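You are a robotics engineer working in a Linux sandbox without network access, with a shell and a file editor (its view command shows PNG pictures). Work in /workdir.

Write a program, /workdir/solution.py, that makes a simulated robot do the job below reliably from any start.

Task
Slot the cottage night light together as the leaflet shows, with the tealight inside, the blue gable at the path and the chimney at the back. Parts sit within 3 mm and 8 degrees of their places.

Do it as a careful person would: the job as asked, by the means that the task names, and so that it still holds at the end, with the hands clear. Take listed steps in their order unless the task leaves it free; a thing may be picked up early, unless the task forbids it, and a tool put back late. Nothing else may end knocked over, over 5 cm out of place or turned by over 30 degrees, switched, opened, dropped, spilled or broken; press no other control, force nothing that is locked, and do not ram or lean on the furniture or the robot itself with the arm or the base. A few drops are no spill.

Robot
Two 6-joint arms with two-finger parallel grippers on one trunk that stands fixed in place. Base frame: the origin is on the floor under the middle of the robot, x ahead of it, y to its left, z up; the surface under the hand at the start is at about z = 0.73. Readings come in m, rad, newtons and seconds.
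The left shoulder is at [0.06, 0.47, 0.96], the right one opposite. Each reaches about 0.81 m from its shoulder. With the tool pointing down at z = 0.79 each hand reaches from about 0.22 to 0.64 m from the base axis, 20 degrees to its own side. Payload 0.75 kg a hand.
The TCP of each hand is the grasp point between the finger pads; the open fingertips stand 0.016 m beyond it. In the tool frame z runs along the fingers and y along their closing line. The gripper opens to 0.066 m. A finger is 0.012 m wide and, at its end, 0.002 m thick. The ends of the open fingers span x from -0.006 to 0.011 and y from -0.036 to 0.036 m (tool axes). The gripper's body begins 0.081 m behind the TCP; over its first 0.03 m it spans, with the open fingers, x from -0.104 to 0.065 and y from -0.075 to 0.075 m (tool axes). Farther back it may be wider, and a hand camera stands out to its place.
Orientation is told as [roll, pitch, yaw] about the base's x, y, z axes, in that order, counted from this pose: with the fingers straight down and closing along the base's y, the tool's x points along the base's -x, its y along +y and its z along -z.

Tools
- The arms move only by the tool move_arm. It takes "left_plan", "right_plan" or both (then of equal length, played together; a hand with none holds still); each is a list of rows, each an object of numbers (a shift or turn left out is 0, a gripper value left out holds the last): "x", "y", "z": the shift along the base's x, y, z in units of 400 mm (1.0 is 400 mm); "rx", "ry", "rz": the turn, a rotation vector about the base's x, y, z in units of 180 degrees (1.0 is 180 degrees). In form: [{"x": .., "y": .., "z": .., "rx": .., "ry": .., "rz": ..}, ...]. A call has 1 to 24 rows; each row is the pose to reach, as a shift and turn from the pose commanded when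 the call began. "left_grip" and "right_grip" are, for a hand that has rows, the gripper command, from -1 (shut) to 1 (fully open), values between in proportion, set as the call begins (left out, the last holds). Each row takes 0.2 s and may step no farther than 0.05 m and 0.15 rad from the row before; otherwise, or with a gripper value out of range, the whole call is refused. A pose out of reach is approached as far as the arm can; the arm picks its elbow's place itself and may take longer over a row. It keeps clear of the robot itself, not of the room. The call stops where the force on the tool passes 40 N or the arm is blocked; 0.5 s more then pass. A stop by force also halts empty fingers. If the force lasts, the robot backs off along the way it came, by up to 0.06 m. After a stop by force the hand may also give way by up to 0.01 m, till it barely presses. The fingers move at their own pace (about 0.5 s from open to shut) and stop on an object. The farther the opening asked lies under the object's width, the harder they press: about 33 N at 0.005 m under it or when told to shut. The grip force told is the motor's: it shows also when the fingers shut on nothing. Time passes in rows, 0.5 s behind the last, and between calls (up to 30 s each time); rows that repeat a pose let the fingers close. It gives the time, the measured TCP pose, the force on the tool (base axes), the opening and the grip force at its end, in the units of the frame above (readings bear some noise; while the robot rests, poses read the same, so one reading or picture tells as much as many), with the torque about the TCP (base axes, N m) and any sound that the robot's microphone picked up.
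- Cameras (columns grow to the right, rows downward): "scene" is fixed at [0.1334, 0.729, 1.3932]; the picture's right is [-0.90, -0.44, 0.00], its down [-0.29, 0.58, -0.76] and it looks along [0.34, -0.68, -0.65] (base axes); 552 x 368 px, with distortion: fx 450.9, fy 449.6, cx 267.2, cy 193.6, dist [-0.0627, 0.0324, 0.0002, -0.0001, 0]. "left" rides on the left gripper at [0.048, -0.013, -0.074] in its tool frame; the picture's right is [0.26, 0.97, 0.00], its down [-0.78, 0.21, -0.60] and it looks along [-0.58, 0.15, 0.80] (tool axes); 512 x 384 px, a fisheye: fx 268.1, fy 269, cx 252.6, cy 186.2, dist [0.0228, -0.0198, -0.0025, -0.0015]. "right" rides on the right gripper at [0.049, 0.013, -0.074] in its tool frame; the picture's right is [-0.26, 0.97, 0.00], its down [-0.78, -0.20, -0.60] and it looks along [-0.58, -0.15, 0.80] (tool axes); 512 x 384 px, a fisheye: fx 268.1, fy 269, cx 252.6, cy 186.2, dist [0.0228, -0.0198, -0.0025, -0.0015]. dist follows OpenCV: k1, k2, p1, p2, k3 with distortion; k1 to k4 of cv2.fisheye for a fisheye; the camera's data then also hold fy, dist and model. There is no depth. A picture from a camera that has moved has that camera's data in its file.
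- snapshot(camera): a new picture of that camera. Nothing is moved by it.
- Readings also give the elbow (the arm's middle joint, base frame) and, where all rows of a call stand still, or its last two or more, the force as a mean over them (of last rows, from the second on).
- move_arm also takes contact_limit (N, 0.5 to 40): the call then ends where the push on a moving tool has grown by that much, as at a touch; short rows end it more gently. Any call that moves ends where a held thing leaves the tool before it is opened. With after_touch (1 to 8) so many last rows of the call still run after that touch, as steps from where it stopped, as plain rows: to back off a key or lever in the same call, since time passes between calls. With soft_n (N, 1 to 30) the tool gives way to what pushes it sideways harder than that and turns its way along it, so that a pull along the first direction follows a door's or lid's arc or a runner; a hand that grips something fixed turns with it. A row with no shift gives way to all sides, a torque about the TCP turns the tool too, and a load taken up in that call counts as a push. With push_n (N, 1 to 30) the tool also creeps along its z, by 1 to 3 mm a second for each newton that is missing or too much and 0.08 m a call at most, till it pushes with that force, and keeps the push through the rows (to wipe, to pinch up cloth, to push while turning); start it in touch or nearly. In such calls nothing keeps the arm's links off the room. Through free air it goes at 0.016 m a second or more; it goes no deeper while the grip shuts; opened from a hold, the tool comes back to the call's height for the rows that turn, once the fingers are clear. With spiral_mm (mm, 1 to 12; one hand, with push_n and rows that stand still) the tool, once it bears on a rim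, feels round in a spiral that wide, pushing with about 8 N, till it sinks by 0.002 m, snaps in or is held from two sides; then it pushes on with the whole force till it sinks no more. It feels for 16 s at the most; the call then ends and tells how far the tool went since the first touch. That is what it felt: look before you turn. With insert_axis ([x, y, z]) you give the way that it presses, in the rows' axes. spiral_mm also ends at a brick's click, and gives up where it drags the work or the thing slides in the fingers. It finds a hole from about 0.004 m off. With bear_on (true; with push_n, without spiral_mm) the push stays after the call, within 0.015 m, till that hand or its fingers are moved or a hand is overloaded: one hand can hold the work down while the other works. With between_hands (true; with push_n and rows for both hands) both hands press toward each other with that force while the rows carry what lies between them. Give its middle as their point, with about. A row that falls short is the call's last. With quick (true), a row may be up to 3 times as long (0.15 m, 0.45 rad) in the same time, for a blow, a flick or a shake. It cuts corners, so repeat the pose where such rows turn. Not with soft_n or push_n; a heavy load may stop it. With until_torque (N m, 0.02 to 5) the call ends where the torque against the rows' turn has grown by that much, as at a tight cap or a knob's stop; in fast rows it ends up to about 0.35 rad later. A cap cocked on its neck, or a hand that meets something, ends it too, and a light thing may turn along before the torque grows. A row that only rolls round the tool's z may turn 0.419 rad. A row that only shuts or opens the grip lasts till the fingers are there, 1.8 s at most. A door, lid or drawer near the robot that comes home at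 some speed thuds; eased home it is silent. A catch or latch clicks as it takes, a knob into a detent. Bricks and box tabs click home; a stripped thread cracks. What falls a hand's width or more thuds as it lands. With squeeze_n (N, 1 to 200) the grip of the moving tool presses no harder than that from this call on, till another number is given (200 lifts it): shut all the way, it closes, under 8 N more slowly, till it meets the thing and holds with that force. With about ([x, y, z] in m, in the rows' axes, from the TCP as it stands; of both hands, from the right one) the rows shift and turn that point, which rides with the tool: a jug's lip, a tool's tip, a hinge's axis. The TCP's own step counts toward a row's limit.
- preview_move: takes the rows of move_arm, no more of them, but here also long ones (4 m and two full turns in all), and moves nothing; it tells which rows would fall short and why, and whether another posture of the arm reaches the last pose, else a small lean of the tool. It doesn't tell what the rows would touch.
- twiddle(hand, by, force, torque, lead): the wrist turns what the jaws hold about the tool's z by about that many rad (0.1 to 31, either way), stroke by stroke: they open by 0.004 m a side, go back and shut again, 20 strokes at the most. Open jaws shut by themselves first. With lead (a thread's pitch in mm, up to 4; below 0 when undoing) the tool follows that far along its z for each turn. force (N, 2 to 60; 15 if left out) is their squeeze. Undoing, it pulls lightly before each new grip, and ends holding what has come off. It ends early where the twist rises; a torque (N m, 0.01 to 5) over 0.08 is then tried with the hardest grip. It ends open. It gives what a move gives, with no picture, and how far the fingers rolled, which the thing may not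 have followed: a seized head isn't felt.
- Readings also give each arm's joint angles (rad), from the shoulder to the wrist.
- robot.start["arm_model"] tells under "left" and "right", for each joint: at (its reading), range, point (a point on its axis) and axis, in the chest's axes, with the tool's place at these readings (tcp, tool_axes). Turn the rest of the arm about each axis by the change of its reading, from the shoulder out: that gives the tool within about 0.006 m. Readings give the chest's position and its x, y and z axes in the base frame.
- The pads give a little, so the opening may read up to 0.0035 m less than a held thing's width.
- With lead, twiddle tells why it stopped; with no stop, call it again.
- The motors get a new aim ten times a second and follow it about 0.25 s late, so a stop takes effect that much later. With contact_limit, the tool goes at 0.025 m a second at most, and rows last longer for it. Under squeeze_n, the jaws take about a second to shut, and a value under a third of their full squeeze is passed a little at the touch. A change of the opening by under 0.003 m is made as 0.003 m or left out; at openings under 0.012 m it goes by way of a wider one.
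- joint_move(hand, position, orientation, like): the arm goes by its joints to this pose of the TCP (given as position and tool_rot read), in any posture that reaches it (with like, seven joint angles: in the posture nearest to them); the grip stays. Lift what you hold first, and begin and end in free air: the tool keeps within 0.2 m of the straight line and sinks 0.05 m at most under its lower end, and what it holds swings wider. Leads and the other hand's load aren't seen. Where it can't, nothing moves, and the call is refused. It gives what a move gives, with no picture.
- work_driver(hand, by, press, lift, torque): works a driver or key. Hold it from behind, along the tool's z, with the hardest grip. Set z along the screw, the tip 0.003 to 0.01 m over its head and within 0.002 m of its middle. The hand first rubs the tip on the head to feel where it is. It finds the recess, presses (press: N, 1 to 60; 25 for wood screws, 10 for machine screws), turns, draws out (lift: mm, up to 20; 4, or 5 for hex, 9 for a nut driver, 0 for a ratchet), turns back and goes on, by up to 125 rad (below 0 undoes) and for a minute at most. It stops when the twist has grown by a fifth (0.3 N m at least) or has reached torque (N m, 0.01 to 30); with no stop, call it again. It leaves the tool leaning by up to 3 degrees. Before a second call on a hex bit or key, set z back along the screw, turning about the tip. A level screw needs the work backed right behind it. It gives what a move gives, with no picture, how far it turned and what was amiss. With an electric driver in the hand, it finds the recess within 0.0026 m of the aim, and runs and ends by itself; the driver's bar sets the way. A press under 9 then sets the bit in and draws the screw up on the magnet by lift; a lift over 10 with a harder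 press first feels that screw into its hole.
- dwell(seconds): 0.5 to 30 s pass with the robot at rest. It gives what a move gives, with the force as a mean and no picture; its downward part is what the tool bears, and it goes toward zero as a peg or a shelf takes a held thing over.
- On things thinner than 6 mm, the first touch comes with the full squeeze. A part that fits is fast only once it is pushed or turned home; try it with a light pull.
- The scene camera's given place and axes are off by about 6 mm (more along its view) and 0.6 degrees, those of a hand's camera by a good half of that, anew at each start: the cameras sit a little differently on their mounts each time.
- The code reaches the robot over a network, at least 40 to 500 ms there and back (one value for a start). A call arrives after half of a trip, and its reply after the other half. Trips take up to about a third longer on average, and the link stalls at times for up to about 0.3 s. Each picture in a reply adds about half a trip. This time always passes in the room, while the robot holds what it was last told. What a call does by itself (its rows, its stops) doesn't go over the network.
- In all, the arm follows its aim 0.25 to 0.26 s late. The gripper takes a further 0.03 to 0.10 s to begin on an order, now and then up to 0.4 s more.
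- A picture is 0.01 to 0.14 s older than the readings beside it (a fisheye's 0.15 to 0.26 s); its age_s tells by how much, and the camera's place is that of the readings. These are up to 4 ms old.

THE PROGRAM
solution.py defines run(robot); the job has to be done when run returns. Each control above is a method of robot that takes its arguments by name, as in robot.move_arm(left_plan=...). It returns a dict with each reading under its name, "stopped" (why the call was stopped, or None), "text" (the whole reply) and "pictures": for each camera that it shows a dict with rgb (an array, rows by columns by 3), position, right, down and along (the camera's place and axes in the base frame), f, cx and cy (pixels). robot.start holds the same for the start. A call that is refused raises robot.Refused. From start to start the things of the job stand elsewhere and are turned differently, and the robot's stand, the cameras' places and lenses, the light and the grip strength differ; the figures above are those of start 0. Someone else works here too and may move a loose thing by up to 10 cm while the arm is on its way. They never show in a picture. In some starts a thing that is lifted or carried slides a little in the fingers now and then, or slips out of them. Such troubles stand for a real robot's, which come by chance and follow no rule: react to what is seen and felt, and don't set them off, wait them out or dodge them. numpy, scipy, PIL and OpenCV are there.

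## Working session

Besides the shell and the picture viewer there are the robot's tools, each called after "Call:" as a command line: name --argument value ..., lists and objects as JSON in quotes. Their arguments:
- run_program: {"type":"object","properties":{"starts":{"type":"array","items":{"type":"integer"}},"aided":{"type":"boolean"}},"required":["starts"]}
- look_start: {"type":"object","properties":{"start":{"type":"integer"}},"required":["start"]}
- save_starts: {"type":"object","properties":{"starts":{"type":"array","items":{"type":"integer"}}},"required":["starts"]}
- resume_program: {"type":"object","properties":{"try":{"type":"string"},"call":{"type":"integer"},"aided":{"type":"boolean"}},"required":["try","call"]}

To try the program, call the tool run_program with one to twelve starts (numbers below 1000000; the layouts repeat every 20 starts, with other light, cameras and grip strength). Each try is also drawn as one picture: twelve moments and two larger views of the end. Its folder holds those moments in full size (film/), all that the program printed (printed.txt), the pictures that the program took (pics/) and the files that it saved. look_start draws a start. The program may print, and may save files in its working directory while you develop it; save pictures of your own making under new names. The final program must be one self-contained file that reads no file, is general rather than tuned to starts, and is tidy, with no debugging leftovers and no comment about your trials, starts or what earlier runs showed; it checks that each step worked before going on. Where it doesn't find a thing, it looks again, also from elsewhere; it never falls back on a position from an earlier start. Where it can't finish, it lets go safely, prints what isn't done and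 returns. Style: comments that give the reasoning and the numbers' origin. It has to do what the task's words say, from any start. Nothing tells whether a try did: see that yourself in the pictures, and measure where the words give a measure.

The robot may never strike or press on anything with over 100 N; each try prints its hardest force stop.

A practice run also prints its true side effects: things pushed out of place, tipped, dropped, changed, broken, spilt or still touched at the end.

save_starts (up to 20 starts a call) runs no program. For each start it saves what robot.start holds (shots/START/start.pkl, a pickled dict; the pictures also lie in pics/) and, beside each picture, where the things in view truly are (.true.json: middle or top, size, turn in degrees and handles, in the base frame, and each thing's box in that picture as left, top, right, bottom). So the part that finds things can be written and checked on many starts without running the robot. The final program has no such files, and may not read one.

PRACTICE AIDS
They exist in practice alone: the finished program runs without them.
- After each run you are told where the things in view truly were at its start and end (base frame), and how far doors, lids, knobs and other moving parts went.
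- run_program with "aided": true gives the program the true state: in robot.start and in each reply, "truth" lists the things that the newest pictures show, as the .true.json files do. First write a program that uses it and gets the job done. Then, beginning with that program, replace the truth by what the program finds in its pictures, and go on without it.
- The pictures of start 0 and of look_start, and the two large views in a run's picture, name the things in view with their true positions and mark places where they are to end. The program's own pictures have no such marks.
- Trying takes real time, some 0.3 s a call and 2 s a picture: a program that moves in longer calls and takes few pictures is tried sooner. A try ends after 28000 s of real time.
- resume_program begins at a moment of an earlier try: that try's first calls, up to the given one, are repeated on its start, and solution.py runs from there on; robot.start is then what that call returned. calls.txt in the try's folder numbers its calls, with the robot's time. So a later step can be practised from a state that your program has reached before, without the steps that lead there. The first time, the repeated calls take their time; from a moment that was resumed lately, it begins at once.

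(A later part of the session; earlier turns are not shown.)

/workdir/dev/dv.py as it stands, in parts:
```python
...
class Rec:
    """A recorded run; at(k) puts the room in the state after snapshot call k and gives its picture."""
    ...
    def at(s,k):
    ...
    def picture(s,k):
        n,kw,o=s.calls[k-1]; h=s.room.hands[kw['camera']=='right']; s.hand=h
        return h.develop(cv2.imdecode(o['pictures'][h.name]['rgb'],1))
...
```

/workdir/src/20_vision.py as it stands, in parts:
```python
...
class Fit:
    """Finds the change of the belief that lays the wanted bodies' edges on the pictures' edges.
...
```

```bash
cd /workdir; export OMP_NUM_THREADS=1 OPENBLAS_NUM_THREADS=1; for d in runs/02[02]_*; do echo $d $(grep -h "grip 0.0" $d/log.txt | awk '{printf "%s ", $5}') $(grep -h "> come_down.*tealight" $d/log.txt | tail -1); done
cat > dev/t2.py <<'E'
from dv import *
r=Rec('022_start9'); ks=sorted(r.R['states'])[-2:]; print(ks)
r.at(ks[1]); pcs=[r.picture(k) for k in ks]; room=r.room
part=[h.held for h in room.hands if h.held][0]
print(np.isfinite(room.belief.covariance).all())
f=Fit(pcs,[part,room.base,*part.mates]+[f for h in room.hands for f in h.fingers]); print(np.isfinite(f.slope).all(), f.slope.shape)
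E
cd dev; python t2.py
```

```text
runs/020_start1 12.5 35.6 2.8 2.8 2.8 2.8 [163] > come_down right tealight lean 20
runs/020_start13 20.7 38.3 38.3 35.6 2.9 2.9 2.9 2.9 11.0 18.7 3.3 3.3 2.9 2.9 20.7 3.3 3.3 [178] > come_down right tealight lean 20
runs/020_start15 35.7 11.0 12.5 35.7 2.7 2.7 2.7 2.7 11.0 19.8 3.0 3.0 2.7 2.7 20.5 3.0 3.2 [162] > come_down right tealight lean 20
runs/020_start2 38.2 35.5 2.7 2.7 2.7 2.7 10.9 10.9 18.3 3.1 3.1 2.7 2.7 20.7 3.1 3.1 [111] > come_down right tealight lean 20
runs/020_start3 12.5 35.6 2.6 2.6 2.6 2.6 10.9 19.5 3.3 3.0 2.6 2.6 20.5 3.0 3.3 [109] > come_down right tealight lean 21
runs/020_start6 12.4 35.6 2.7 2.7 2.7 2.7 11.0 19.7 3.2 3.1 2.7 2.7 20.4 3.3 3.3 [122] > come_down right tealight lean 3
runs/020_start8 35.7 18.3 12.5 35.4 2.9 2.9 2.9 2.9 11.0 19.7 3.2 3.2 2.9 2.9 20.6 20.6 3.2 3.2 [209] > come_down right tealight lean 20
runs/020_start9 35.9 12.3 [82] > come_down right tealight lean 1
runs/022_start1 12.5 38.1 35.6 2.8 2.8 2.8 2.8 11.1 11.1 19.3 3.1 3.2 2.8 3.1 20.4 3.4 3.2 [135] > come_down right tealight lean 20
runs/022_start19 38.1 38.1 33.9 33.9 33.9 33.9 33.9 34.5 2.7 2.7 2.7 2.7 11.1 11.1 19.8 3.3 3.0 2.7 2.7 20.4 3.3 3.0 [232] > come_down right tealight lean 20
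runs/022_start9 35.9 12.3 35.9 2.9 2.9 2.9 3.1 [146] > come_down right tealight lean 20
[502, 503]
True
True (2626, 153)
```

```bash
cd /workdir; export OMP_NUM_THREADS=1 OPENBLAS_NUM_THREADS=1; sed -n '/^\[133\]/,/^\[154\]/p;/^\[232\]/,/^\[253\]/p' runs/022_start19/log.txt | cut -c1-160; sed -n '/^\[135\]/,/^\[161\]/p' runs/022_start1/log.txt | cut -c1-160
```

```text
[133] MARK step tealight
[133] > come_down right tealight lean 20
[137] fit030 ok tealig 0.92(84) chi 2.8
[138]   grip 48.0 -> 48.0 moved [-0.2  0.  -0.1]
[143]   settle 4 calls [-1.2 -0.2 -4.6] -> [ 0.2  0.6  1.4  0.3 -0.1 -0. ] p0.0
[147]   settle 3 calls [ 0.7  0.1 -6.1] -> [-0.   0.8 -0.3  0.2 -0.2  0.1] p0.1
[147] < come_down  0.3s
[149]   grip 0.0 -> 33.9 moved [ 0.   0.  -0.1]
[151]   grip 48.0 -> 47.7 moved [-0.   0.1 -0.2]
[152] FAILED tealight the fingers closed to 34 mm on the tealight
[153] MARK step tealight
[153] > inspect
[153] INSPECTED 
[154] MARK step tealight
[232] MARK step tealight
[232] > come_down right tealight lean 20
[236] fit035 ok tealig 0.66(88) chi 2.0
[237]   grip 48.0 -> 47.7 moved [ 0.4 -1.3 -0.2]
[239]   settle 1 calls [ 0.4 -0.1 -4.2] -> [ 0.5  0.3 -0.9  0.1 -0.1 -0. ] p-0.3
[242]   settle 2 calls [ 0.1  0.5 -4.4] -> [-0.8  0.   0.5 -0.   0.3  0.1] p0.0
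[242] < come_down  0.2s
[244]   grip 0.0 -> 34.5 moved [ 0.   0.1 -0.1]
[245] > slot_in right tealight
[252] fit036 ok tealig 0.54(129) base 0.91(837) chi 28.7
[252]   look off [-2.9 -3.4 25.8] [0.2 0.5 0.3] sd [0.2 0.2 0.2 0.6 0.4 0.3]
[252]   SLIDE tealight [-1.1 -0.6  2.3] [ 0.3  0.4 -0.2]
[259]   settle 7 calls [  4.4   1.5 -10.8] -> [ 0.  -0.2 -1.1 -0.  -0.2  0. ] p-0.2
[263] fit037 ok tealig 0.58(134) base 0.89(815) chi 6.7
[263]   look off [ 0.  -0.9 16.2] [-0.2  0.   0.1] sd [0.2 0.2 0.2 0.4 0.4 0.4]
[273]   settle 10 calls [ 0.5  0.8 -4.2] -> [ 1.1  0.   1.1  0.3 -0.2 -0.2] p0.1
[277]   settle 4 calls [ 1.1  0.  -5.9] -> [-0.4  0.4  0.2 -0.  -0.  -0.1] p-0.0
[286]   settle 9 calls [-0.4  0.4 -6.8] -> [-0.3  0.   1.   0.2  0.1 -0.2] p-0.3
[290] fit038 ok tealig 0.65(109) base 0.90(818) chi 4.4
[290]   look off [ 0.4 -1.2 -3.5] [0.3 0.  0.4] sd [0.2 0.2 0.2 0.5 0.4 0.5]
[292]   grip 48.0 -> 47.7 moved [-0.6  0.1 -0.3]
[297] fit039 ok tealig 0.73(120) base 0.92(881) chi 11.7
[297]   look off [0.8 1.1 0.4] [ 2.6  0.  -0.1] sd [0.2 0.2 0.2 0.5 0.4 0.7]
[297] < slot_in  2.3s
[297] SEATED tealight off [-0.8  2.1  2.9] yaw -30.1 tilt 2.7/0 | base off [-0.9  1.3  1.8] yaw 0.0 tilt 0.3/0 misfit 0.32
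[298] MARK step blue gable
[298] > come_down left blue gable lean 2
[301] fit040 ok blue g 0.88(96) chi 0.7
[302]   grip 14.0 -> 14.1 moved [ 0.   0.2 -0.6]
[304]   settle 1 calls [-0.7  0.1 -2.2] -> [-0.3  0.  -1.4  0.1 -0.2 -0.1] p1.2
[306]   settle 1 calls [-0.3 -0.3 -3.3] -> [ 0.2  0.   0.1 -0.2 -0.2  0.1] p0.2
[306] < come_down  0.2s
[308]   grip 0.0 -> 2.7 moved [-0.  -0.  -0.1]
[309] > slot_in left blue gable
[318] fit041 ok blue g 0.84(304) base 0.98(667) chi 7.4
[318]   look off [-1.5  0.6 31.3] [ 0.4 -0.2  0.3] sd [0.2 0.2 0.2 0.1 0.2 0.1]
[318]   SLIDE blue gable [ 0.7 -0.2 -1.6] [-0.2 -0.4 -0.3]
[327]   settle 9 calls [  1.7  -0.6 -16.8] -> [ 0.2  0.5  1.2 -0.1 -0.2 -0.1] p0.2
[331] fit042 ok blue g 0.83(294) base 0.95(664) chi 3.1
[331]   look off [-0.1 -0.4 13.9] [0.1 0.3 0.2] sd [0.2 0.1 0.2 0.1 0.2 0.1]
[333]   settle 2 calls [ 0.1  0.4 -2.4] -> [ 0.2 -0.1 -0.2 -0.  -0.2 -0. ] p0.1
[335]   settle 2 calls [ 0.2 -0.1 -7.2] -> [-0.2 -0.4 -1.  -0.2  0.2 -0.1] p0.1
[339]   pressed 4 calls [-0.2 -0.4 -7.5] -> [ 0.3  0.8 -2.3  0.1  0.1 -0.1] p4.2
[343] fit043 ok blue g 0.84(257) base 0.94(669) chi 3.9
[343]   look off [-0.2 -0.4  0.5] [ 0.1 -0.2  0.2] sd [0.3 0.2 0.2 0.2 0.3 0.1]
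[345]   grip 14.0 -> 13.8 moved [-0.4  0.1 -0. ]
[350] fit044 ok blue g 0.80(320) base 0.93(664) chi 4.4
[350]   look off [ 0.  -0.2 -0. ] [ 0.6 -0.  -0. ] sd [0.2 0.2 0.2 0.2 0.2 0.1]
[350] < slot_in  4.6s
[350] SEATED blue gable off [-1.9  1.2  2. ] yaw -0.1 tilt 0.6/0 | base off [-1.5  0.9  1.8] yaw -0.1 tilt 0.2/0 misfit 0.23
[351] MARK step window gable
[351] > come_down left window gable lean 2
[355] fit045 ok window 0.93(86) chi 0.4
[356]   grip 14.0 -> 13.8 moved [-0.9  0.2 -0.3]
[358]   settle 1 calls [ 0.1 -0.  -5.4] -> [ 0.3  0.  -0.6 -0.2 -0.2  0.1] p0.5
[360]   settle 1 calls [-0.3 -0.4 -4.6] -> [ 0.1 -0.6 -1.1 -0.2 -0.1  0.1] p0.5
[360] < come_down  0.3s
[362]   grip 0.0 -> 2.7 moved [ 0.2 -0.9 -0.3]
[363] > slot_in left window gable
[369] fit046 ok window 0.89(340) base 0.92(504) chi 3.9
[369]   look off [-1.9  1.5 32.6] [ 0.2 -0.1  0.3] sd [0.2 0.2 0.2 0.1 0.2 0.1]
[369]   SLIDE window gable [ 0.6 -0.1 -0.8] [-0.1  0.  -0.2]
[384]   settle 15 calls [  2.   -1.5 -18.1] -> [ 0.4 -0.2  0.5 -0.3  0.   0.1] p0.0
[388] fit047 ok window 0.88(322) base 0.91(457) chi 3.3
[388]   look off [ 0.2 -0.5 14.2] [ 0.2 -0.1 -0.2] sd [0.2 0.2 0.2 0.1 0.2 0.1]
[398]   settle 10 calls [-0.1  0.5 -2.7] -> [ 0.1  1.5 -0.9  0.2 -0.   0.1] p0.0
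[402]   settle 4 calls [ 0.1  1.5 -7.9] -> [ 0.2  0.   0.5  0.  -0.   0.1] p0.8
[407]   pressed 5 calls [ 0.2  0.  -6. ] -> [-0.6  1.6 -2.1  0.2  0.1 -0. ] p4.3
[411] fit048 ok window 0.85(277) base 0.88(421) chi 2.3
[411]   look off [ 0.1 -0.7 -0. ] [ 0.1  0.2 -0.1] sd [0.3 0.2 0.2 0.2 0.3 0.1]
[413]   grip 14.0 -> 13.8 moved [-0.1 -0.1 -0.1]
[418] fit049 ok window 0.91(302) base 0.90(483) chi 6.8
[418]   look off [ 0.3 -0.5  0. ] [-0.   0.1 -0.1] sd [0.2 0.2 0.2 0.2 0.2 0.1]
[418] < slot_in  5.6s
[418] SEATED window gable off [-1.5  0.4  2.3] yaw -0.2 tilt 0.1/0 | base off [-1.6  0.9  1.9] yaw -0.0 tilt 0.3/0 misfit 0.19
[419] MARK step side wall
[419] > come_down left side wall lean 0
[423] fit050 ok side w 0.92(119) chi 1.3
[424]   grip 14.0 -> 13.8 moved [-0.1  0.4 -0.2]
[426]   settle 1 calls [-0.3 -0.4 -4.5] -> [-0.3  0.5 -1.4  0.1  0.1  0. ] p0.0
[428]   settle 1 calls [-0.1  0.9 -4.4] -> [ 0.5  0.2 -0.7  0.  -0.2 -0. ] p0.3
[428] < come_down  0.3s
[430]   grip 0.0 -> 2.7 moved [ 0.2  0.1 -0.2]
[431] > slot_in left side wall
[438] fit051 ok side w 0.83(160) base 0.92(622) blue g 0.67(220) window 0.85(128) chi 10.1
[438]   look off [ 2.6 -2.9 79.6] [-0.1 -0.2 -0.1] sd [0.3 0.2 0.5 0.1 0.4 0.1]
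[438]   SLIDE side wall [ 0.2 -0.1 -0.6] [-0.  -0.3 -0. ]
[447]   settle 9 calls [  3.3   2.6 -16.6] -> [-0.1  0.  -0.6  0.   0.  -0.1] p0.0
[451] fit052 ok side w 0.82(152) base 0.92(601) blue g 0.80(188) window 0.89(140) chi 3.3
[451]   look off [ 0.8  1.  64.8] [0.1 0.1 0. ] sd [0.2 0.2 0.5 0.1 0.3 0.1]
[461]   settle 10 calls [-0.7  1.  -4.8] -> [ 0.6 -0.6 -1.   0.  -0.2  0.2] p-0.0
[468]   settle 7 calls [ 0.6 -0.6 -8. ] -> [-0.1  0.5  0.5 -0.1  0.   0.1] p0.5
[478]   settle 10 calls [ -0.1   0.4 -21.5] -> [ 0.1 -0.2  1.2 -0.1 -0.  -0.1] p-1.1
[482] fit053 ok side w 0.77(139) base 0.91(609) blue g 0.78(159) window 0.89(173) chi 5.4
[482]   look off [-0.6  0.4 30. ] [ 0.   0.3 -0.1] sd [0.2 0.1 0.4 0.1 0.3 0.1]
[489]   settle 7 calls [-0.3 -0.5 -2. ] -> [-0.4 -0.4 -0.  -0.5  0.   0.1] p-0.0
[492]   settle 3 calls [-0.4 -0.4 -7. ] -> [ 0.2 -0.3 -0.1 -0.1  0.  -0.1] p0.1
[502]   pressed 10 calls [  0.1  -0.1 -23.1] -> [-0.5  0.8 -2.2  0.3  0.1  0. ] p4.3
[506] fit054 ok side w 0.74(116) base 0.90(557) blue g 0.79(118) window 0.85(246) chi 3.1
[506]   look off [0.4 0.3 0.7] [-0.1  0.  -0.1] sd [0.3 0.1 0.5 0.1 0.4 0.1]
[508]   grip 14.0 -> 13.8 moved [ 0.1  0.3 -0.1]
[513] fit055 ok side w 0.82(131) base 0.91(625) blue g 0.78(184) window 0.91(191) chi 7.1
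[513]   look off [ 0.4  0.3 -0. ] [-0.5  0.1 -0.1] sd [0.3 0.4 0.3 0.4 0.3 0.1]
[513] < slot_in  9.4s
[513] SEATED side wall off [-1.3  1.1  1.6] yaw -0.1 tilt 0.3/0 | base off [-1.1  0.9  1.7] yaw -0.0 tilt 0.3/0 misfit 0.23
[514] MARK step side wall
[514] > come_down left side wall lean 0
[518] fit056 ok side w 0.93(112) chi 0.4
[519]   grip 14.0 -> 14.1 moved [-0.6  0.5 -0.1]
[524]   settle 4 calls [ 1.   0.4 -5.1] -> [-0.4 -0.1  0.6 -0.   0.  -0. ] p0.0
[528]   settle 3 calls [ 0.6 -0.8 -4.4] -> [ 0.1 -0.4  1.2  0.  -0.  -0.1] p-0.2
[528] < come_down  0.3s
[530]   grip 0.0 -> 2.7 moved [-0.1  0.7 -0.4]
[531] > slot_in left side wall
[537] fit057 ok side w 0.84(153) base 0.90(612) blue g 0.71(239) window 0.92(123) chi 3.8
[537]   look off [ 1.8 -0.9 81.6] [-0.1 -0.5 -0.2] sd [0.3 0.2 0.4 0.1 0.3 0.1]
[537]   SLIDE side wall [-0.2 -0.1 -0.6] [-0.  -0.4 -0.1]
[551]   settle 14 calls [  1.4   2.  -18.6] -> [-0.9  0.1 -1.9 -0.3  0.  -0.2] p0.0
[555] fit058 ok side w 0.85(158) base 0.91(600) blue g 0.72(217) window 0.90(135) chi 4.4
[555]   look off [-0.5  0.8 65.1] [-0.1  0.4  0.2] sd [0.2 0.2 0.4 0.1 0.3 0.1]
[560]   settle 5 calls [-0.5 -0.3 -5.1] -> [-0.5 -0.1 -0.8 -0.1  0.1 -0.1] p0.0
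[564]   settle 4 calls [-0.5 -0.1 -7.8] -> [ 0.2  0.4 -0.1  0.1 -0.   0.1] p-0.0
[571]   settle 7 calls [  0.2   0.4 -22.1] -> [ 0.3  0.3 -0.1 -0.1 -0.1  0.1] p0.0
[575] fit059 ok side w 0.83(137) base 0.90(583) blue g 0.70(166) window 0.91(161) chi 4.4
[575]   look off [ 0.5 -0.2 31.1] [-0.1  0.2  0. ] sd [0.2 0.1 0.4 0.1 0.3 0.1]
[581]   settle 6 calls [ 0.4  0.6 -3.1] -> [-0.1 -0.1 -0.1  0.1 -0.2  0.2] p0.0
[586]   settle 5 calls [-0.1 -0.1 -7.1] -> [-0.3  0.3  0.9 -0.1  0.1  0.1] p0.0
[597]   pressed 11 calls [ -0.8   0.4 -22.1] -> [-1.   0.7 -2.4  0.2  0.1  0. ] p5.0
[601] fit060 ok side w 0.74(116) base 0.88(504) blue g 0.79(147) window 0.84(245) chi 5.1
[601]   look off [0.4 0.4 0.1] [-0.1 -0.2 -0.1] sd [0.3 0.2 0.5 0.2 0.3 0.1]
[603]   grip 14.0 -> 13.8 moved [-0.  -0.1  0.4]
[608] fit061 ok side w 0.67(133) base 0.88(608) blue g 0.75(197) window 0.93(183) chi 13.0
[608]   look off [ 0.6  0.5 -0.1] [-0.1  0.1  0.1] sd [0.3 0.3 0.3 0.4 0.3 0.1]
[608] < slot_in  13.4s
[608] SEATED side wall off [-0.9  1.2  1.9] yaw -0.1 tilt 0.3/0 | base off [-0.7  0.7  1.8] yaw -0.1 tilt 0.3/0 misfit 0.29
[609] MARK step roof
[609] > park roof
[609] > come_down right roof lean 10
[612] fit062 ok roof 0.90(231) chi 5.3
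[613]   grip 20.8 -> 21.0 moved [-1.3  0.4 -0.1]
[618]   settle 4 calls [-1.5 -1.2 -8. ] -> [-0.4  0.1 -0.9 -0.1  0.1 -0.1] p-0.0
[621]   settle 2 calls [ 0.5 -1.8 -6.1] -> [-0.1  0.5  0.  -0.1 -0.  -0. ] p0.0
[621] < come_down  0.3s
[623]   grip 0.0 -> 11.1 moved [-1.1  0.5 -0.3]
[624] > set_down right
[627] fit063 ok roof 0.72(196) chi 2.0
[627]   look off [ 136.9 -249.   -20.4] [-1.3  1.   0.6] sd [0.9 0.8 0.7 0.2 0.2 0.2]
[635]   settle 8 calls [  2.5   2.3 -17.2] -> [-0.2  0.1  1.   0.  -0.  -0.1] p-0.0
[637]   settle 2 calls [-0.2  0.1 -7. ] -> [ 0.6  0.6 -1.9  0.1 -0.2 -0. ] p0.4
[640]   pressed 3 calls [  0.6   0.6 -11.9] -> [-0.1 -0.6 -8.3  0.   0.1  0.1] p3.3
[642]   grip 20.8 -> 21.0 moved [-0.4 -0.  -0.9]
[643] < set_down  0.9s
[643] < park True 1.9s
[644] MARK step roof
[644] > come_down right roof lean 16
[649] fit064 ok roof 0.89(217) chi 7.3
[650]   grip 20.8 -> 21.0 moved [ 0.1  0.1 -0. ]
[656]   settle 5 calls [-0.3  0.3 -5. ] -> [ 0.2 -0.5  0.3 -0.2 -0.1 -0.3] p0.0
[665]   settle 8 calls [-1.1 -0.1 -6.1] -> [ 0.6  0.6  0.1  0.3 -0.4 -0.2] p0.1
[665] < come_down  0.4s
[667]   grip 0.0 -> 11.1 moved [ 0.   0.1 -0.6]
[668] > slot_in right roof
[676] fit065 ok roof 0.80(313) base 0.92(347) blue g 0.57(21) window 0.75(123) side w 0.81(17) side w 0.73(115) chi 10.0
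[676]   look off [-4.5 -0.  30.5] [ 0.  -0.2 -0.2] sd [0.2 0.2 0.1 0.1 0.1 0.1]
[676]   SLIDE roof [ 0.4 -0.1 -0.4] [ 0.3 -0.5  0.2]
[686]   settle 10 calls [  4.6  -0.  -13.5] -> [-0.1  0.4  0.1 -0.1  0.   0. ] p-2.4
[690] fit066 ok roof 0.79(349) base 0.91(361) blue g 0.62(11) window 0.75(108) side w 0.81(25) side w 0.77(41) chi 9.9
[690]   look off [ 0.6  0.5 15.9] [ 0.1  0.  -0.4] sd [0.2 0.1 0.1 0.1 0.1 0.1]
[691]   settle 1 calls [-0.6 -0.5 -1.9] -> [-0.3  0.2 -0.4 -0.  -0.   0.1] p0.0
[697]   settle 6 calls [-0.4  0.2 -7.4] -> [ 0.2 -0.3  0.5 -0.1 -0.1  0.4] p1.6
[703]   pressed 6 calls [-0.6 -0.4 -8.5] -> [-0.6  0.1 -2.3 -0.   0.  -0.1] p5.1
[707] fit067 ok roof 0.80(350) base 0.89(386) blue g 0.00(9) window 0.59(88) side w 0.81(21) side w 0.66(38) chi 6.1
[707]   look off [-0.1 -0.2  0.4] [ 0.   0.2 -0. ] sd [0.2 0.1 0.1 0.1 0.1 0.1]
[709]   grip 20.8 -> 21.0 moved [-0.3  0.2 -0.2]
[714] fit068 ok roof 0.85(404) base 0.91(373) blue g 0.00(2) window 0.56(85) side w 0.79(20) side w 0.65(29) chi 8.1
[714]   look off [ 0.2 -0.7 -0.3] [ 0.1  0.1 -0. ] sd [0.1 0.1 0.1 0.1 0.1 0.1]
[714] < slot_in  8.5s
[714] SEATED roof off [-1.2  0.5  0.9] yaw -0.1 tilt 0.3/0 | base off [-0.4  0.4  1.8] yaw -0.0 tilt 0.3/0 misfit 0.25
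[715] MARK step chimney pot
[715] > come_down right chimney pot lean 30
[720] fit069 ok chimne 0.95(69) chi 2.3
[721]   grip 31.2 -> 31.8 moved [-0.1 -0.4 -0.1]
[727]   settle 5 calls [-0.2  1.  -5.1] -> [-0.3 -0.1  0.3 -0.3  0.  -0.2] p-0.0
[730]   settle 3 calls [-0.3 -0.1 -9.3] -> [ 0.3  0.2  0.   0.1 -0.1 -0. ] p0.0
[730] < come_down  0.3s
[732]   grip 0.0 -> 19.8 moved [-0.1 -0.  -0.1]
[733] > slot_in right chimney pot
[740] fit070 ok chimne 0.91(122) base 0.85(395) roof 0.82(343) chi 8.0
[740]   look off [-2.9 -5.5 29.3] [-2.  -1.3  0.3] sd [0.3 0.4 0.2 0.6 0.5 0.4]
[740]   SLIDE chimney pot [ 0.4 -0.  -0.9] [ 0.1 -1.4  0. ]
[747]   settle 7 calls [  6.2   1.9 -13.7] -> [-0.2 -0.5  0.4 -0.1  0.1  0.1] p-0.0
[751] fit071 ok chimne 0.89(149) base 0.84(373) roof 0.83(299) chi 7.2
[751]   look off [-0.3  0.9 15.2] [ 1.2  1.1 -0.1] sd [0.2 0.3 0.2 0.5 0.4 0.4]
[761]   settle 10 calls [-0.3 -0.8 -2.7] -> [-0.   1.2  1.4  0.2 -0.2 -0. ] p-3.3
[765]   settle 4 calls [-0.   1.2 -5.6] -> [-0.3  0.3  0.2  0.1  0.   0.2] p-0.0
[770]   pressed 5 calls [-0.5  1.3 -7.3] -> [-0.1  0.3 -2.9  0.1  0.1 -0.4] p3.7
[774] fit072 ok chimne 0.91(147) base 0.83(385) roof 0.83(293) chi 10.3
[774]   look off [-0.  -0.2  0.6] [-0.7 -1.   0.4] sd [0.2 0.3 0.2 0.5 0.4 0.5]
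[776]   grip 31.2 -> 30.9 moved [ 0.6 -0.5 -0.1]
[781] fit073 ok chimne 0.90(145) base 0.85(400) roof 0.88(315) chi 10.0
[781]   look off [0.3 0.5 0.3] [ 0.6  0.1 -0. ] sd [0.2 0.3 0.2 0.6 0.3 0.7]
[781] < slot_in  3.3s
[781] SEATED chimney pot off [-0.8  1.5  1.4] yaw 133.9 tilt 0.9/0 | base off [-0.8  0.8  1.9] yaw -0.1 tilt 0.3/0 misfit 0.58
[782] MARK step tabbed tree half
[782] > come_down left tabbed tree half lean 1
[786] fit074 ok tabbed 0.71(104) chi 1.0
[787]   grip 14.0 -> 14.4 moved [ 0.1 -0.4 -0.2]
[789]   settle 1 calls [-0.2  1.  -3.3] -> [ 0.1  0.4  1.   0.  -0.2 -0.1] p-0.0
[793]   settle 3 calls [ 1.2 -0.3 -2.7] -> [-0.5  0.7 -0.5  0.   0.2 -0. ] p-0.0
[793] < come_down  0.3s
[795]   grip 0.0 -> 3.3 moved [-0.2 -0.8  0. ]
[796] > slot_in left tabbed tree half
[805] fit075 ok tabbed 0.72(165) base 0.92(430) chi 6.9
[805]   look off [ 0.4  0.9 30.2] [0.2 0.3 0. ] sd [0.3 0.2 0.3 0.2 0.3 0.2]
[805]   SLIDE tabbed tree half [-0.  -0.1 -0.7] [-0.   0.  -0.3]
[811]   settle 6 calls [ -0.3  -0.8 -15.7] -> [-0.3 -0.3 -0.5 -0.1  0.1  0.1] p0.2
[815] fit076 ok tabbed 0.73(163) base 0.92(462) chi 3.4
[815]   look off [-0.4  0.4 15. ] [ 0.1 -0.1  0. ] sd [0.2 0.1 0.3 0.1 0.3 0.2]
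[819]   settle 4 calls [ 0.5 -0.4 -3.5] -> [-0.4 -0.4  0.3 -0.1 -0.1 -0. ] p0.0
[824]   settle 5 calls [-0.4 -0.4 -6.7] -> [ 0.  -0.3  0.6 -0.2 -0.1  0.1] p-0.7
[829]   pressed 5 calls [ 0.  -0.3 -5.9] -> [-0.3  0.7 -2.5 -0.1  0.1 -0.1] p4.0
[833] fit077 ok tabbed 0.71(137) base 0.93(442) chi 2.3
[833]   look off [ 0.2 -0.4  0.5] [0.1 0.3 0. ] sd [0.3 0.2 0.3 0.2 0.4 0.3]
[835]   grip 14.0 -> 14.1 moved [ 0.2 -0.2 -0.1]
[840] fit078 ok tabbed 0.75(134) base 0.91(414) chi 3.2
< truncated lines 240-594 >
... grip 31.2 -> 30.9 moved [ 0.1 -0.  -0.1]
[625]   settle 3 calls [ 0.2 -1.4 -6.4] -> [ 0.5  0.  -0.2 -0.  -0.3 -0.1] p0.3
[628]   settle 3 calls [ 0.6 -0.  -9.8] -> [ 0.2 -0.4 -0.2  0.1  0.1 -0.2] p-0.0
[628] < come_down  0.2s
[630]   grip 0.0 -> 19.3 moved [-0.1  0.  -0.2]
[631] > slot_in right chimney pot
[637] fit066 ok chimne 0.87(155) base 0.82(382) roof 0.83(390) chi 7.8
[637]   look off [ 2.2  0.4 30.1] [-0.  -0.6  0.2] sd [0.3 0.3 0.2 0.4 0.6 0.4]
[637]   SLIDE chimney pot [ 0.7 -0.  -1.1] [ 0.2 -0.   0.1]
[650]   settle 13 calls [  1.1   2.1 -14.6] -> [ 0.9  0.4 -1.1  0.   0.1 -0.2] p-0.3
[654] fit067 ok chimne 0.88(156) base 0.82(381) roof 0.81(377) chi 5.8
[654]   look off [-0.  -1.  16.7] [-0.1  0.3  0.2] sd [0.3 0.3 0.2 0.4 0.5 0.4]
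[658]   settle 4 calls [ 1.  -0.5 -4.2] -> [-0.2 -0.2  0.4 -0.   0.  -0. ] p-0.0
[673]   settle 15 calls [-0.2 -0.2 -6.6] -> [-0.2 -0.6 -1.2 -0.2  0.   0.2] p1.8
[677]   pressed 4 calls [-0.6 -0.1 -8.7] -> [-0.3 -0.  -2.6 -0.2 -0.2  0.1] p5.2
[681] fit068 ok chimne 0.89(153) base 0.82(383) roof 0.89(346) chi 4.9
[681]   look off [ 0.5 -0.2  0.5] [-0.3 -0.2 -0.1] sd [0.3 0.3 0.2 0.4 0.6 0.5]
[683]   grip 31.2 -> 31.2 moved [ 0.3 -0.2  0.2]
[688] fit069 ok chimne 0.90(145) base 0.83(399) roof 0.87(358) chi 2.7
[688]   look off [ 0.1 -0.1  0.2] [-0.3 -0.1 -0. ] sd [0.2 0.3 0.1 0.5 0.4 0.7]
[688] < slot_in  2.1s
[688] SEATED chimney pot off [3.6 0.2 0.8] yaw -133.5 tilt 0.3/1 | base off [ 4.1 -0.1  0.5] yaw 0.5 tilt 0.5/1 misfit 0.13
[689] MARK step tabbed tree half
[689] > come_down left tabbed tree half lean 1
[693] fit070 ok tabbed 0.76(121) chi 3.9
[694]   grip 14.0 -> 14.0 moved [ 0.  -0.  -0.1]
[698]   settle 3 calls [ 0.2  0.2 -3.5] -> [-0.2 -0.5  1.3  0.  -0.2 -0.1] p-0.0
[700]   settle 1 calls [-0.6 -1.  -5.5] -> [ 0.3 -0.3 -1.8  0.  -0.1 -0.1] p0.0
[700] < come_down  0.3s
[702]   grip 0.0 -> 3.1 moved [-0.2  0.3 -0.2]
[703] > slot_in left tabbed tree half
[713] fit071 ok tabbed 0.81(155) base 0.94(440) chi 6.6
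[713]   look off [ 1.3 -0.9 33.1] [-0.5 -0.4  0.4] sd [0.3 0.2 0.3 0.2 0.3 0.3]
[713]   SLIDE tabbed tree half [-0.4  0.  -0.3] [ 0.  -0.2 -0.2]
[720]   settle 7 calls [ -1.    0.9 -18.6] -> [ 0.4 -0.5  0.6 -0.1 -0.2 -0.1] p0.3
[724] fit072 ok tabbed 0.78(156) base 0.94(437) chi 5.4
[724]   look off [ 0.1  0.4 13.2] [-0.1  0.1  0.2] sd [0.2 0.1 0.3 0.1 0.3 0.2]
[734]   settle 10 calls [-0.  -0.4 -1.7] -> [-0.3 -0.  -0.6  0.1  0.  -0. ] p0.0
[738]   settle 4 calls [-0.3 -0.  -7.6] -> [ 0.4  0.   0.1 -0.2 -0.1  0.1] p-0.0
[743]   pressed 5 calls [ 0.4  0.  -6.4] -> [-0.5  0.9 -2.1  0.3  0.2  0.1] p4.6
[747] fit073 ok tabbed 0.73(130) base 0.95(492) chi 3.5
[747]   look off [-0.5 -0.5  0.4] [-0.1  0.4 -0.1] sd [0.3 0.2 0.4 0.2 0.3 0.3]
[749]   grip 14.0 -> 14.1 moved [-0.1 -0.1 -0.1]
[754] fit074 ok tabbed 0.78(158) base 0.93(431) chi 3.9
[754]   look off [-0.3 -0.3  0.1] [0.1 0.1 0. ] sd [0.2 0.2 0.2 0.2 0.3 0.3]
[754] < slot_in  4.5s
[754] SEATED tabbed tree half off [ 3.9 -1.1  0.6] yaw 0.5 tilt 0.5/1 | base off [ 4.2 -0.5  0.3] yaw 0.5 tilt 0.6/1 misfit 0.14
[755] MARK step tabbed tree half
[755] > come_down left tabbed tree half lean 2
[760] fit075 ok tabbed 0.72(121) chi 1.1
[761]   grip 14.0 -> 14.1 moved [0.2 0.1 0.1]
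[766]   settle 4 calls [ 0.2 -0.4 -5. ] -> [ 0.4  0.   0.1  0.2 -0.2  0.1] p0.0
[769]   settle 2 calls [ 0.  -0.3 -5.9] -> [ 0.7 -0.2  0.4 -0.1 -0.1 -0.2] p0.0
[769] < come_down  0.4s
[771]   grip 0.0 -> 3.2 moved [ 0.3  0.2 -0. ]
[772] > slot_in left tabbed tree half
[779] fit076 ok tabbed 0.77(152) base 0.86(443) chi 8.8
[779]   look off [ 0.1 -1.1 33.1] [-0.4 -0.2  0. ] sd [0.2 0.2 0.2 0.2 0.3 0.3]
[779]   SLIDE tabbed tree half [ 0.3 -0.1 -0.4] [ 0.4 -0.3 -0.2]
[786]   settle 7 calls [  0.4  -1.  -18.6] -> [ 0.2  0.   0.5  0.1 -0.   0.4] p0.8
[790] fit077 ok tabbed 0.78(160) base 0.86(444) chi 6.8
[790]   look off [ 0.7 -0.8 14.2] [-0.2  0.2 -0.6] sd [0.2 0.1 0.2 0.1 0.3 0.2]
[800]   settle 10 calls [ 0.9 -0.8 -2.7] -> [ 0.1 -0.1  0.  -0.  -0.1  0.2] p0.1
[804]   pressed 4 calls [ 0.1 -0.1 -7. ] -> [-0.1  1.5 -5.1  0.2  0.2  0. ] p5.7
[809] fit078 ok tabbed 0.78(162) base 0.83(446) chi 2.9
[809]   look off [ 0.   1.6 13.2] [ 0.  -0.  -0.1] sd [0.2 0.1 0.2 0.1 0.3 0.2]
[816]   settle 7 calls [ 0.1  1.7 -1.7] -> [-0.2 -0.   0.2  0.   0.   0.1] p-0.7
[826]   settle 10 calls [-0.2 -0.  -6.8] -> [ 0.3  0.1 -1.  -0.1 -0.2 -0. ] p-0.8
[831]   pressed 5 calls [ 0.3  0.1 -7.5] -> [-0.8  0.7 -2.2  0.2  0.3  0.2] p3.6
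[835] fit079 ok tabbed 0.76(135) base 0.80(472) chi 6.1
[835]   look off [-0.3  0.2 -0. ] [-0.2  0.1 -0. ] sd [0.2 0.2 0.2 0.2 0.3 0.3]
[837]   grip 14.0 -> 14.1 moved [ 0.1  0.1 -0.2]
[842] fit080 ok tabbed 0.77(166) base 0.86(422) chi 2.5
[842]   look off [-0.2 -0.2 -0. ] [-0.6  0.1 -0.3] sd [0.2 0.2 0.2 0.2 0.3 0.3]
[842] < slot_in  10.4s
[842] SEATED tabbed tree half off [ 3.4 -1.3 -0.1] yaw 0.0 tilt 1.0/1 | base off [ 4.2 -1.   0.1] yaw 0.3 tilt 0.6/1 misfit 0.09
[843] MARK step pointed tree half
[843] > come_down right pointed tree half lean 20
[847] fit081 ok pointe 0.80(50) chi 4.8
[848]   grip 14.0 -> 13.9 moved [ 0.1  0.  -0. ]
[851]   settle 2 calls [-0.2  1.  -3.4] -> [ 0.4 -0.2  1.2 -0.2 -0.2 -0. ] p0.0
[853]   settle 1 calls [-0.1  0.4 -4.1] -> [ 0.1  0.6 -1.1  0.1 -0.   0.1] p-0.1
[853] < come_down  0.2s
[855]   grip 0.0 -> 2.8 moved [ 0.1 -0.1 -0.1]
[856] > slot_in right pointed tree half
[865] fit082 ok pointe 0.70(160) base 0.87(315) tabbed 0.83(171) chi 8.4
[865]   look off [ 0.7 -1.2 79.2] [ 0.5 -0.9  0. ] sd [0.6 0.2 0.3 0.2 0.7 0.3]
[865]   SLIDE pointed tree half [ 0.5 -0.  -0.3] [ 0.6  0.7 -0.1]
[875]   settle 10 calls [  2.    0.8 -14.7] -> [-0.3  0.4  0.6  0.  -0.3  0.1] p-0.9
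[879] fit083 ok pointe 0.68(213) base 0.89(314) tabbed 0.83(170) chi 4.7
[879]   look off [-0.2  1.2 64.5] [-0.  -0.1 -0.5] sd [0.5 0.1 0.2 0.1 0.6 0.2]
[886]   settle 7 calls [-0.5 -0.1 -3.1] -> [-0.1 -0.1  0.2 -0.   0.  -0.1] p-1.5
[889]   settle 3 calls [-0.1 -0.1 -6.8] -> [ 0.   0.  -0.9 -0.   0.1 -0.1] p-0.0
[896]   settle 7 calls [  0.1  -0.  -20.4] -> [-0.2 -0.2 -1.1  0.   0.1  0.1] p0.6
[900] fit084 ok pointe 0.68(167) base 0.87(322) tabbed 0.77(146) chi 3.2
[900]   look off [ 0.2  0.3 35.6] [ 0.1 -0.4 -0. ] sd [0.4 0.1 0.2 0.1 0.6 0.2]
[902]   settle 2 calls [ 0.   0.3 -3.6] -> [-0.5 -0.  -0.5 -0.1  0.3 -0.1] p0.3
[912]   settle 10 calls [-0.5 -0.  -7.5] -> [-0.3  0.2  0.4  0.1  0.1  0.3] p-1.1
[924]   pressed 12 calls [ -0.3   0.4 -26.6] -> [-0.7 -0.7 -2.2 -0.1  0.2 -0.1] p4.6
[928] fit085 ok pointe 0.66(132) base 0.86(302) tabbed 0.68(102) chi 4.5
[928]   look off [-0.6  0.4  0.1] [0.1 0.5 0. ] sd [0.5 0.1 0.3 0.1 0.7 0.3]
[930]   grip 14.0 -> 13.9 moved [ 0.  -0.   0.1]
[935] fit086 ok pointe 0.91(78) base 0.84(301) tabbed 0.82(173) chi 6.2
[935]   look off [-0.6  0.7 -0.2] [ 0.5 -0.1  0.2] sd [0.3 0.2 0.2 0.2 0.4 0.4]
[935] < slot_in  9.9s
[935] SEATED pointed tree half off [ 3.5 -0.3 -0.2] yaw -0.3 tilt 1.0/1 | base off [ 4.3 -0.7  0.2] yaw 0.5 tilt 0.6/1 misfit 0.25
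[936] MARK step pointed tree half
[936] > come_down right pointed tree half lean 32
[940] fit087 ok pointe 0.77(39) chi 1.1
[941]   grip 14.0 -> 13.9 moved [ 0.9 -0.5 -0.2]
[948]   settle 6 calls [-1.1 -0.8 -5.3] -> [-0.1  0.2  1.1 -0.2 -0.   0.1] p-0.3
[951]   settle 2 calls [ 0.1  0.3 -5.3] -> [ 0.1 -0.7  0.3  0.   0.   0.1] p-0.2
[951] < come_down  0.3s
[953]   grip 0.0 -> 3.1 moved [-0.   0.  -0.1]
[954] > slot_in right pointed tree half
[960] fit088 ok pointe 0.79(209) base 0.89(274) tabbed 0.82(195) chi 6.8
[960]   look off [ 0.9 -1.  81.3] [-0.   0.2  0.7] sd [0.5 0.2 0.2 0.1 0.6 0.2]
[960]   SLIDE pointed tree half [ 2.5 -0.  -1.1] [-0.  -0.2  0.2]
[967]   settle 7 calls [  1.8   1.1 -16.8] -> [ 0.  -0.4 -0.4 -0.2 -0.  -0.2] p0.1
[971] fit089 ok pointe 0.81(217) base 0.90(274) tabbed 0.78(193) chi 4.9
[971]   look off [ 0.   0.5 65. ] [-0.  0.  0.] sd [0.5 0.1 0.2 0.1 0.5 0.2]
[975]   settle 4 calls [ 0.1  0.1 -3.5] -> [-0.2  0.2  0.8  0.2 -0.   0.1] p-0.0
[985]   settle 10 calls [-0.2  0.3 -6.2] -> [ 0.5  0.3  3.3  0.1 -0.2 -0.1] p-1.8
[992]   settle 7 calls [  0.5   0.3 -16.2] -> [-0.3  0.2 -0.3  0.  -0.   0.2] p0.5
[996] fit090 ok pointe 0.80(226) base 0.88(286) tabbed 0.60(155) chi 24.0
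[996]   look off [ 1.2  0.7 35.9] [ 0.1  0.1 -0.2] sd [0.4 0.1 0.2 0.1 0.5 0.2]
[998]   settle 2 calls [-0.4  1.1 -3.9] -> [ 0.1 -0.4 -0.9 -0.2  0.1 -0.2] p0.1
[1001]   settle 3 calls [-0.  -0.6 -7.9] -> [-0.2 -0.2 -0.1 -0.1 -0.1  0.4] p0.1
[1012]   pressed 11 calls [ -1.1  -1.4 -27.1] -> [-0.8 -1.1 -2.6 -0.1  0.1  0.2] p3.6
[1016] fit091 ok pointe 0.79(198) base 0.83(260) tabbed 0.68(120) chi 6.0
[1016]   look off [-0.4  0.8  1.3] [ 0.  -0.3 -0.1] sd [0.4 0.1 0.2 0.1 0.5 0.2]
[1018]   grip 14.0 -> 14.1 moved [ 0.1 -0.2 -0. ]
[1023] fit092 ok pointe 0.88(144) base 0.88(271) tabbed 0.72(191) chi 17.8
[1023]   look off [-0.4  0.8  0.3] [ 0.8 -0.2  0.8] sd [0.3 0.1 0.2 0.2 0.4 0.3]
[1023] < slot_in  7.3s
[1023] SEATED pointed tree half off [ 3.2 -1.2  0.9] yaw 0.2 tilt 1.3/1 | base off [ 3.9 -0.9  0.2] yaw 0.4 tilt 0.6/1 misfit 0.28
[1024] MARK step snowman
[1024] > come_down right snowman lean 0
[1028] fit093 ok snowma 0.80(87) chi 1.5
[1029]   grip 32.4 -> 32.1 moved [ 0.1  0.3 -0.1]
[1031]   settle 1 calls [ 0.4  0.4 -3.9] -> [ 0.4 -0.6 -0.5  0.  -0.1  0. ] p0.2
[1033]   settle 1 calls [ 0.6 -0.8 -3.1] -> [ 0.1 -0.6 -0.7  0.  -0.1  0. ] p0.4
[1033] < come_down  0.3s
[1035]   grip 0.0 -> 20.4 moved [-0.   0.4 -0.1]
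[1036] > slot_in right snowman
[1043] fit094 ok snowma 0.75(144) base 0.86(337) chi 7.5
[1043]   look off [-2.4 -2.7 30.4] [-0.3  0.2 -0. ] sd [0.2 0.2 0.3 0.2 0.2 0.4]
[1043]   SLIDE snowman [ 0.7  0.  -1.6] [ 0.2 -0.1  0. ]
[1057]   settle 14 calls [  1.1   3.5 -15.3] -> [-0.4  0.5 -1.5  0.   0.   0.1] p-0.0
[1061] fit095 ok snowma 0.77(143) base 0.85(339) chi 5.4
[1061]   look off [ 0.9 -0.5 16.7] [ 0.1  0.  -0.1] sd [0.2 0.1 0.2 0.2 0.2 0.4]
[1067]   settle 6 calls [-0.8  0.  -4.7] -> [ 0.1  0.2  0.9  0.1  0.1 -0. ] p-1.3
[1070]   settle 3 calls [ 0.1  0.2 -6.1] -> [-0.2  0.2 -0.6  0.  -0.   0.1] p-0.0
[1075]   pressed 5 calls [-0.2  0.2 -7.6] -> [-0.8 -0.7 -2.  -0.2  0.2 -0. ] p3.7
[1079] fit096 ok snowma 0.74(128) base 0.85(284) chi 2.9
[1079]   look off [ 1.1 -0.1 -0.1] [-0.1 -0.4  0.1] sd [0.2 0.1 0.3 0.2 0.3 0.5]
[1081]   grip 32.4 -> 32.5 moved [-0.1  0.1 -0.1]
[1086] fit097 ok snowma 0.80(115) base 0.90(431) chi 3.4
[1086]   look off [ 0.8 -0.   0.1] [-0.3 -0.2 -0. ] sd [0.2 0.2 0.2 0.3 0.3 0.7]
[1086] < slot_in  8.2s
[1086] SEATED snowman off [ 3.5  0.  -0.1] yaw -127.6 tilt 0.9/1 | base off [ 3.4 -0.1  0. ] yaw 0.4 tilt 0.5/1 misfit 0.24
[1087] MARK step fence
[1087] > come_down left fence lean 8
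[1091] fit098 ok fence 0.93(125) chi 2.0
[1092]   grip 14.0 -> 13.9 moved [-0.3 -0.1 -0. ]
[1096]   settle 3 calls [ 1.5 -1.3 -3.6] -> [-0.1  0.2  1.2 -0.2 -0.1  0.2] p0.0
[1104]   settle 7 calls [ 0.6 -0.4 -2.6] -> [ 0.3  0.2 -0.4  0.2  0.1 -0.2] p-0.0
[1104] < come_down  0.4s
[1106]   grip 0.0 -> 3.4 moved [-0.2 -0.  -0.1]
[1107] > slot_in left fence
[1115] fit099 ok fence 0.89(169) base 0.88(241) chi 4.1
[1115]   look off [-0.8  1.5 34.2] [0.2 0.3 0. ] sd [0.3 0.1 0.4 0.2 0.4 0.2]
[1115]   SLIDE fence [-0.2 -0.  -0.3] [ 0.1 -0.4 -0.1]
[1122]   settle 7 calls [ -0.4   1.5 -19.7] -> [-0.   0.1  0.4 -0.2  0.3 -0. ] p0.1
[1126] fit100 ok fence 0.92(163) base 0.88(224) chi 3.1
[1126]   look off [-0.  -0.1 14.2] [-0.2  0.1  0.1] sd [0.2 0.1 0.4 0.2 0.4 0.2]
[1129]   settle 3 calls [ 0.1 -0.1 -2.7] -> [ 0.4 -0.3  0.2 -0.1  0.1 -0.1] p-0.5
[1132]   settle 3 calls [ 0.4 -0.3 -6.8] -> [-0.2  0.1 -1.2  0.2 -0.1  0. ] p1.1
[1133]   pressed 1 calls [-0.2  0.1 -7.7] -> [ 0.1 -0.1 -6.6  0.3 -0.   0.1] p5.0
[1137] fit101 ok fence 0.91(132) base 0.82(245) chi 3.6
[1137]   look off [-0.1 -0.3  4.2] [0.3 0.3 0.1] sd [0.3 0.2 0.4 0.2 0.5 0.2]
[1149]   pressed 12 calls [-0.1 -0.3 -6.2] -> [-0.2  0.3 -1.6  0.1 -0.  -0.1] p6.5
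[1153] fit102 ok fence 0.90(130) base 0.79(209) chi 2.2
[1153]   look off [-0.6  0.4  1.7] [0.1 0.1 0.1] sd [0.3 0.2 0.4 0.3 0.5 0.2]
[1164]   settle 11 calls [-0.6  0.4 -3.7] -> [-0.2  0.  -1.6  0.4  0.2 -0.2] p0.2
[1168] fit103 ok fence 0.92(116) base 0.79(228) chi 1.8
[1168]   look off [-0.4  0.3 -0.1] [0.5 0.6 0.1] sd [0.4 0.2 0.4 0.3 0.6 0.2]
[1170]   grip 14.0 -> 14.3 moved [1.2 0.7 2.7]
[1175] fit104 ok fence 0.90(203) base 0.79(262) chi 2.4
[1175]   look off [-0.3  0.3 -0.2] [0.4 0.2 0.1] sd [0.2 0.1 0.2 0.3 0.3 0.2]
[1175] < slot_in  7.9s
[1175] SEATED fence off [ 3.7 -1.  -0.5] yaw 0.3 tilt 0.8/1 | base off [ 3.6 -0.8 -0.3] yaw 0.2 tilt 0.6/1 misfit 0.12
[1176] MARK step fence
[1176] > come_down left fence lean 4
[1180] fit105 ok fence 0.94(124) chi 0.5
[1181]   grip 14.0 -> 13.9 moved [-0.2  0.1 -0.2]
[1185]   settle 3 calls [-0.1  1.  -5.4] -> [ 0.1 -0.5  0.7 -0.1 -0.   0.2] p0.0
[1188]   settle 2 calls [ 1.  -1.3 -3.9] -> [-0.6 -0.5  1.2 -0.2  0.2 -0. ] p0.0
[1188] < come_down  0.4s
[1190]   grip 0.0 -> 3.2 moved [ 0.1 -0.5  0. ]
[1191] > slot_in left fence
[1196] fit106 ok fence 0.92(78) base 0.77(111) chi 4.7
[1196]   look off [ 4.6 -1.6 31.1] [-0.3 -0.6 -0.8] sd [0.3 0.2 0.6 0.2 0.5 0.3]
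[1196]   SLIDE fence [ 0.3 -0.1 -0.6] [ 0.2 -0.6  0. ]
[1208]   settle 12 calls [  4.9  -1.6 -16.5] -> [-0.5 -0.3  1.   0.1 -0.1 -0. ] p-0.0
[1210] fit107 ok fence 0.89(78) base 0.88(75) chi 1.9
[1210]   look off [-0.9  0.4 13.6] [ 0.1 -0.  -0. ] sd [0.4 0.1 0.5 0.2 0.5 0.2]
[1219]   settle 9 calls [-0.8  0.4 -2.2] -> [-0.   0.2 -0.1 -0.1 -0.2 -0. ] p-1.5
[1224]   settle 5 calls [-0.   0.2 -7.1] -> [ 0.3  0.2  0.1 -0.2  0.   0. ] p0.0
[1228]   pressed 4 calls [ 0.3  0.2 -6.4] -> [ 0.3  0.5 -1.8  0.1  0.   0.1] p3.6
[1230] fit108 ok fence 0.89(67) base 0.65(49) chi 0.4
[1230]   look off [ 0.4 -0.1  0.3] [-0.  -0.3 -0.3] sd [0.5 0.2 0.5 0.3 0.5 0.3]
[1232]   grip 14.0 -> 14.1 moved [ 0.3  0.  -0.2]
[1235] fit109 ok fence 0.90(115) base 0.81(103) chi 1.0
[1235]   look off [-0.2  0.1 -0. ] [-0.1 -0.1 -0.2] sd [0.3 0.2 0.3 0.4 0.4 0.2]
[1235] < slot_in  4.3s
[1235] SEATED fence off [ 3.8 -0.6 -0.6] yaw 0.3 tilt 0.5/1 | base off [ 4.4 -1.1 -0.3] yaw 0.5 tilt 0.6/1 misfit 0.08
[1236] MARK step end
[1236] > inspect
[1240] fit110 ok base 0.80(135) blue g 0.24(4) window 0.54(70) side w 0.74(20) roof 0.93(128) chimne 0.76(58) tabbed 0.78(79) pointe 0.80(60) pointe 0.79(82) sn
[1244] fit111 ok base 0.85(223) window 0.00(4) side w 0.75(30) side w 0.57(19) roof 0.86(116) chimne 0.73(39) tabbed 0.80(39) tabbed 0.53(40) pointe 0.83(28) sn
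[1247] fit112 ok base 0.82(119) blue g 0.10(1) window 0.74(71) side w 0.77(30) side w 0.56(22) roof 0.88(168) chimne 0.76(81) tabbed 0.71(58) tabbed 0.72(36) po
[1250] fit113 ok base 0.84(199) blue g 0.72(87) window 0.00(0) side w 0.57(47) side w 0.83(34) roof 0.96(169) chimne 0.75(47) tabbed 0.55(44) tabbed 0.76(49) po
[1250] INSPECTED tea0.5 blu0.4 win0.6 sid0.7 sid0.7 roo0.3 chi0.4 tab0.6 tab0.3 poi0.9 poi0.7 sno0.5 fen0.5 fen0.3
[1250] > leave 
[1252] < leave  0.1s
[1252] cpu 156.374876798 wall 1867.2422609329224
```

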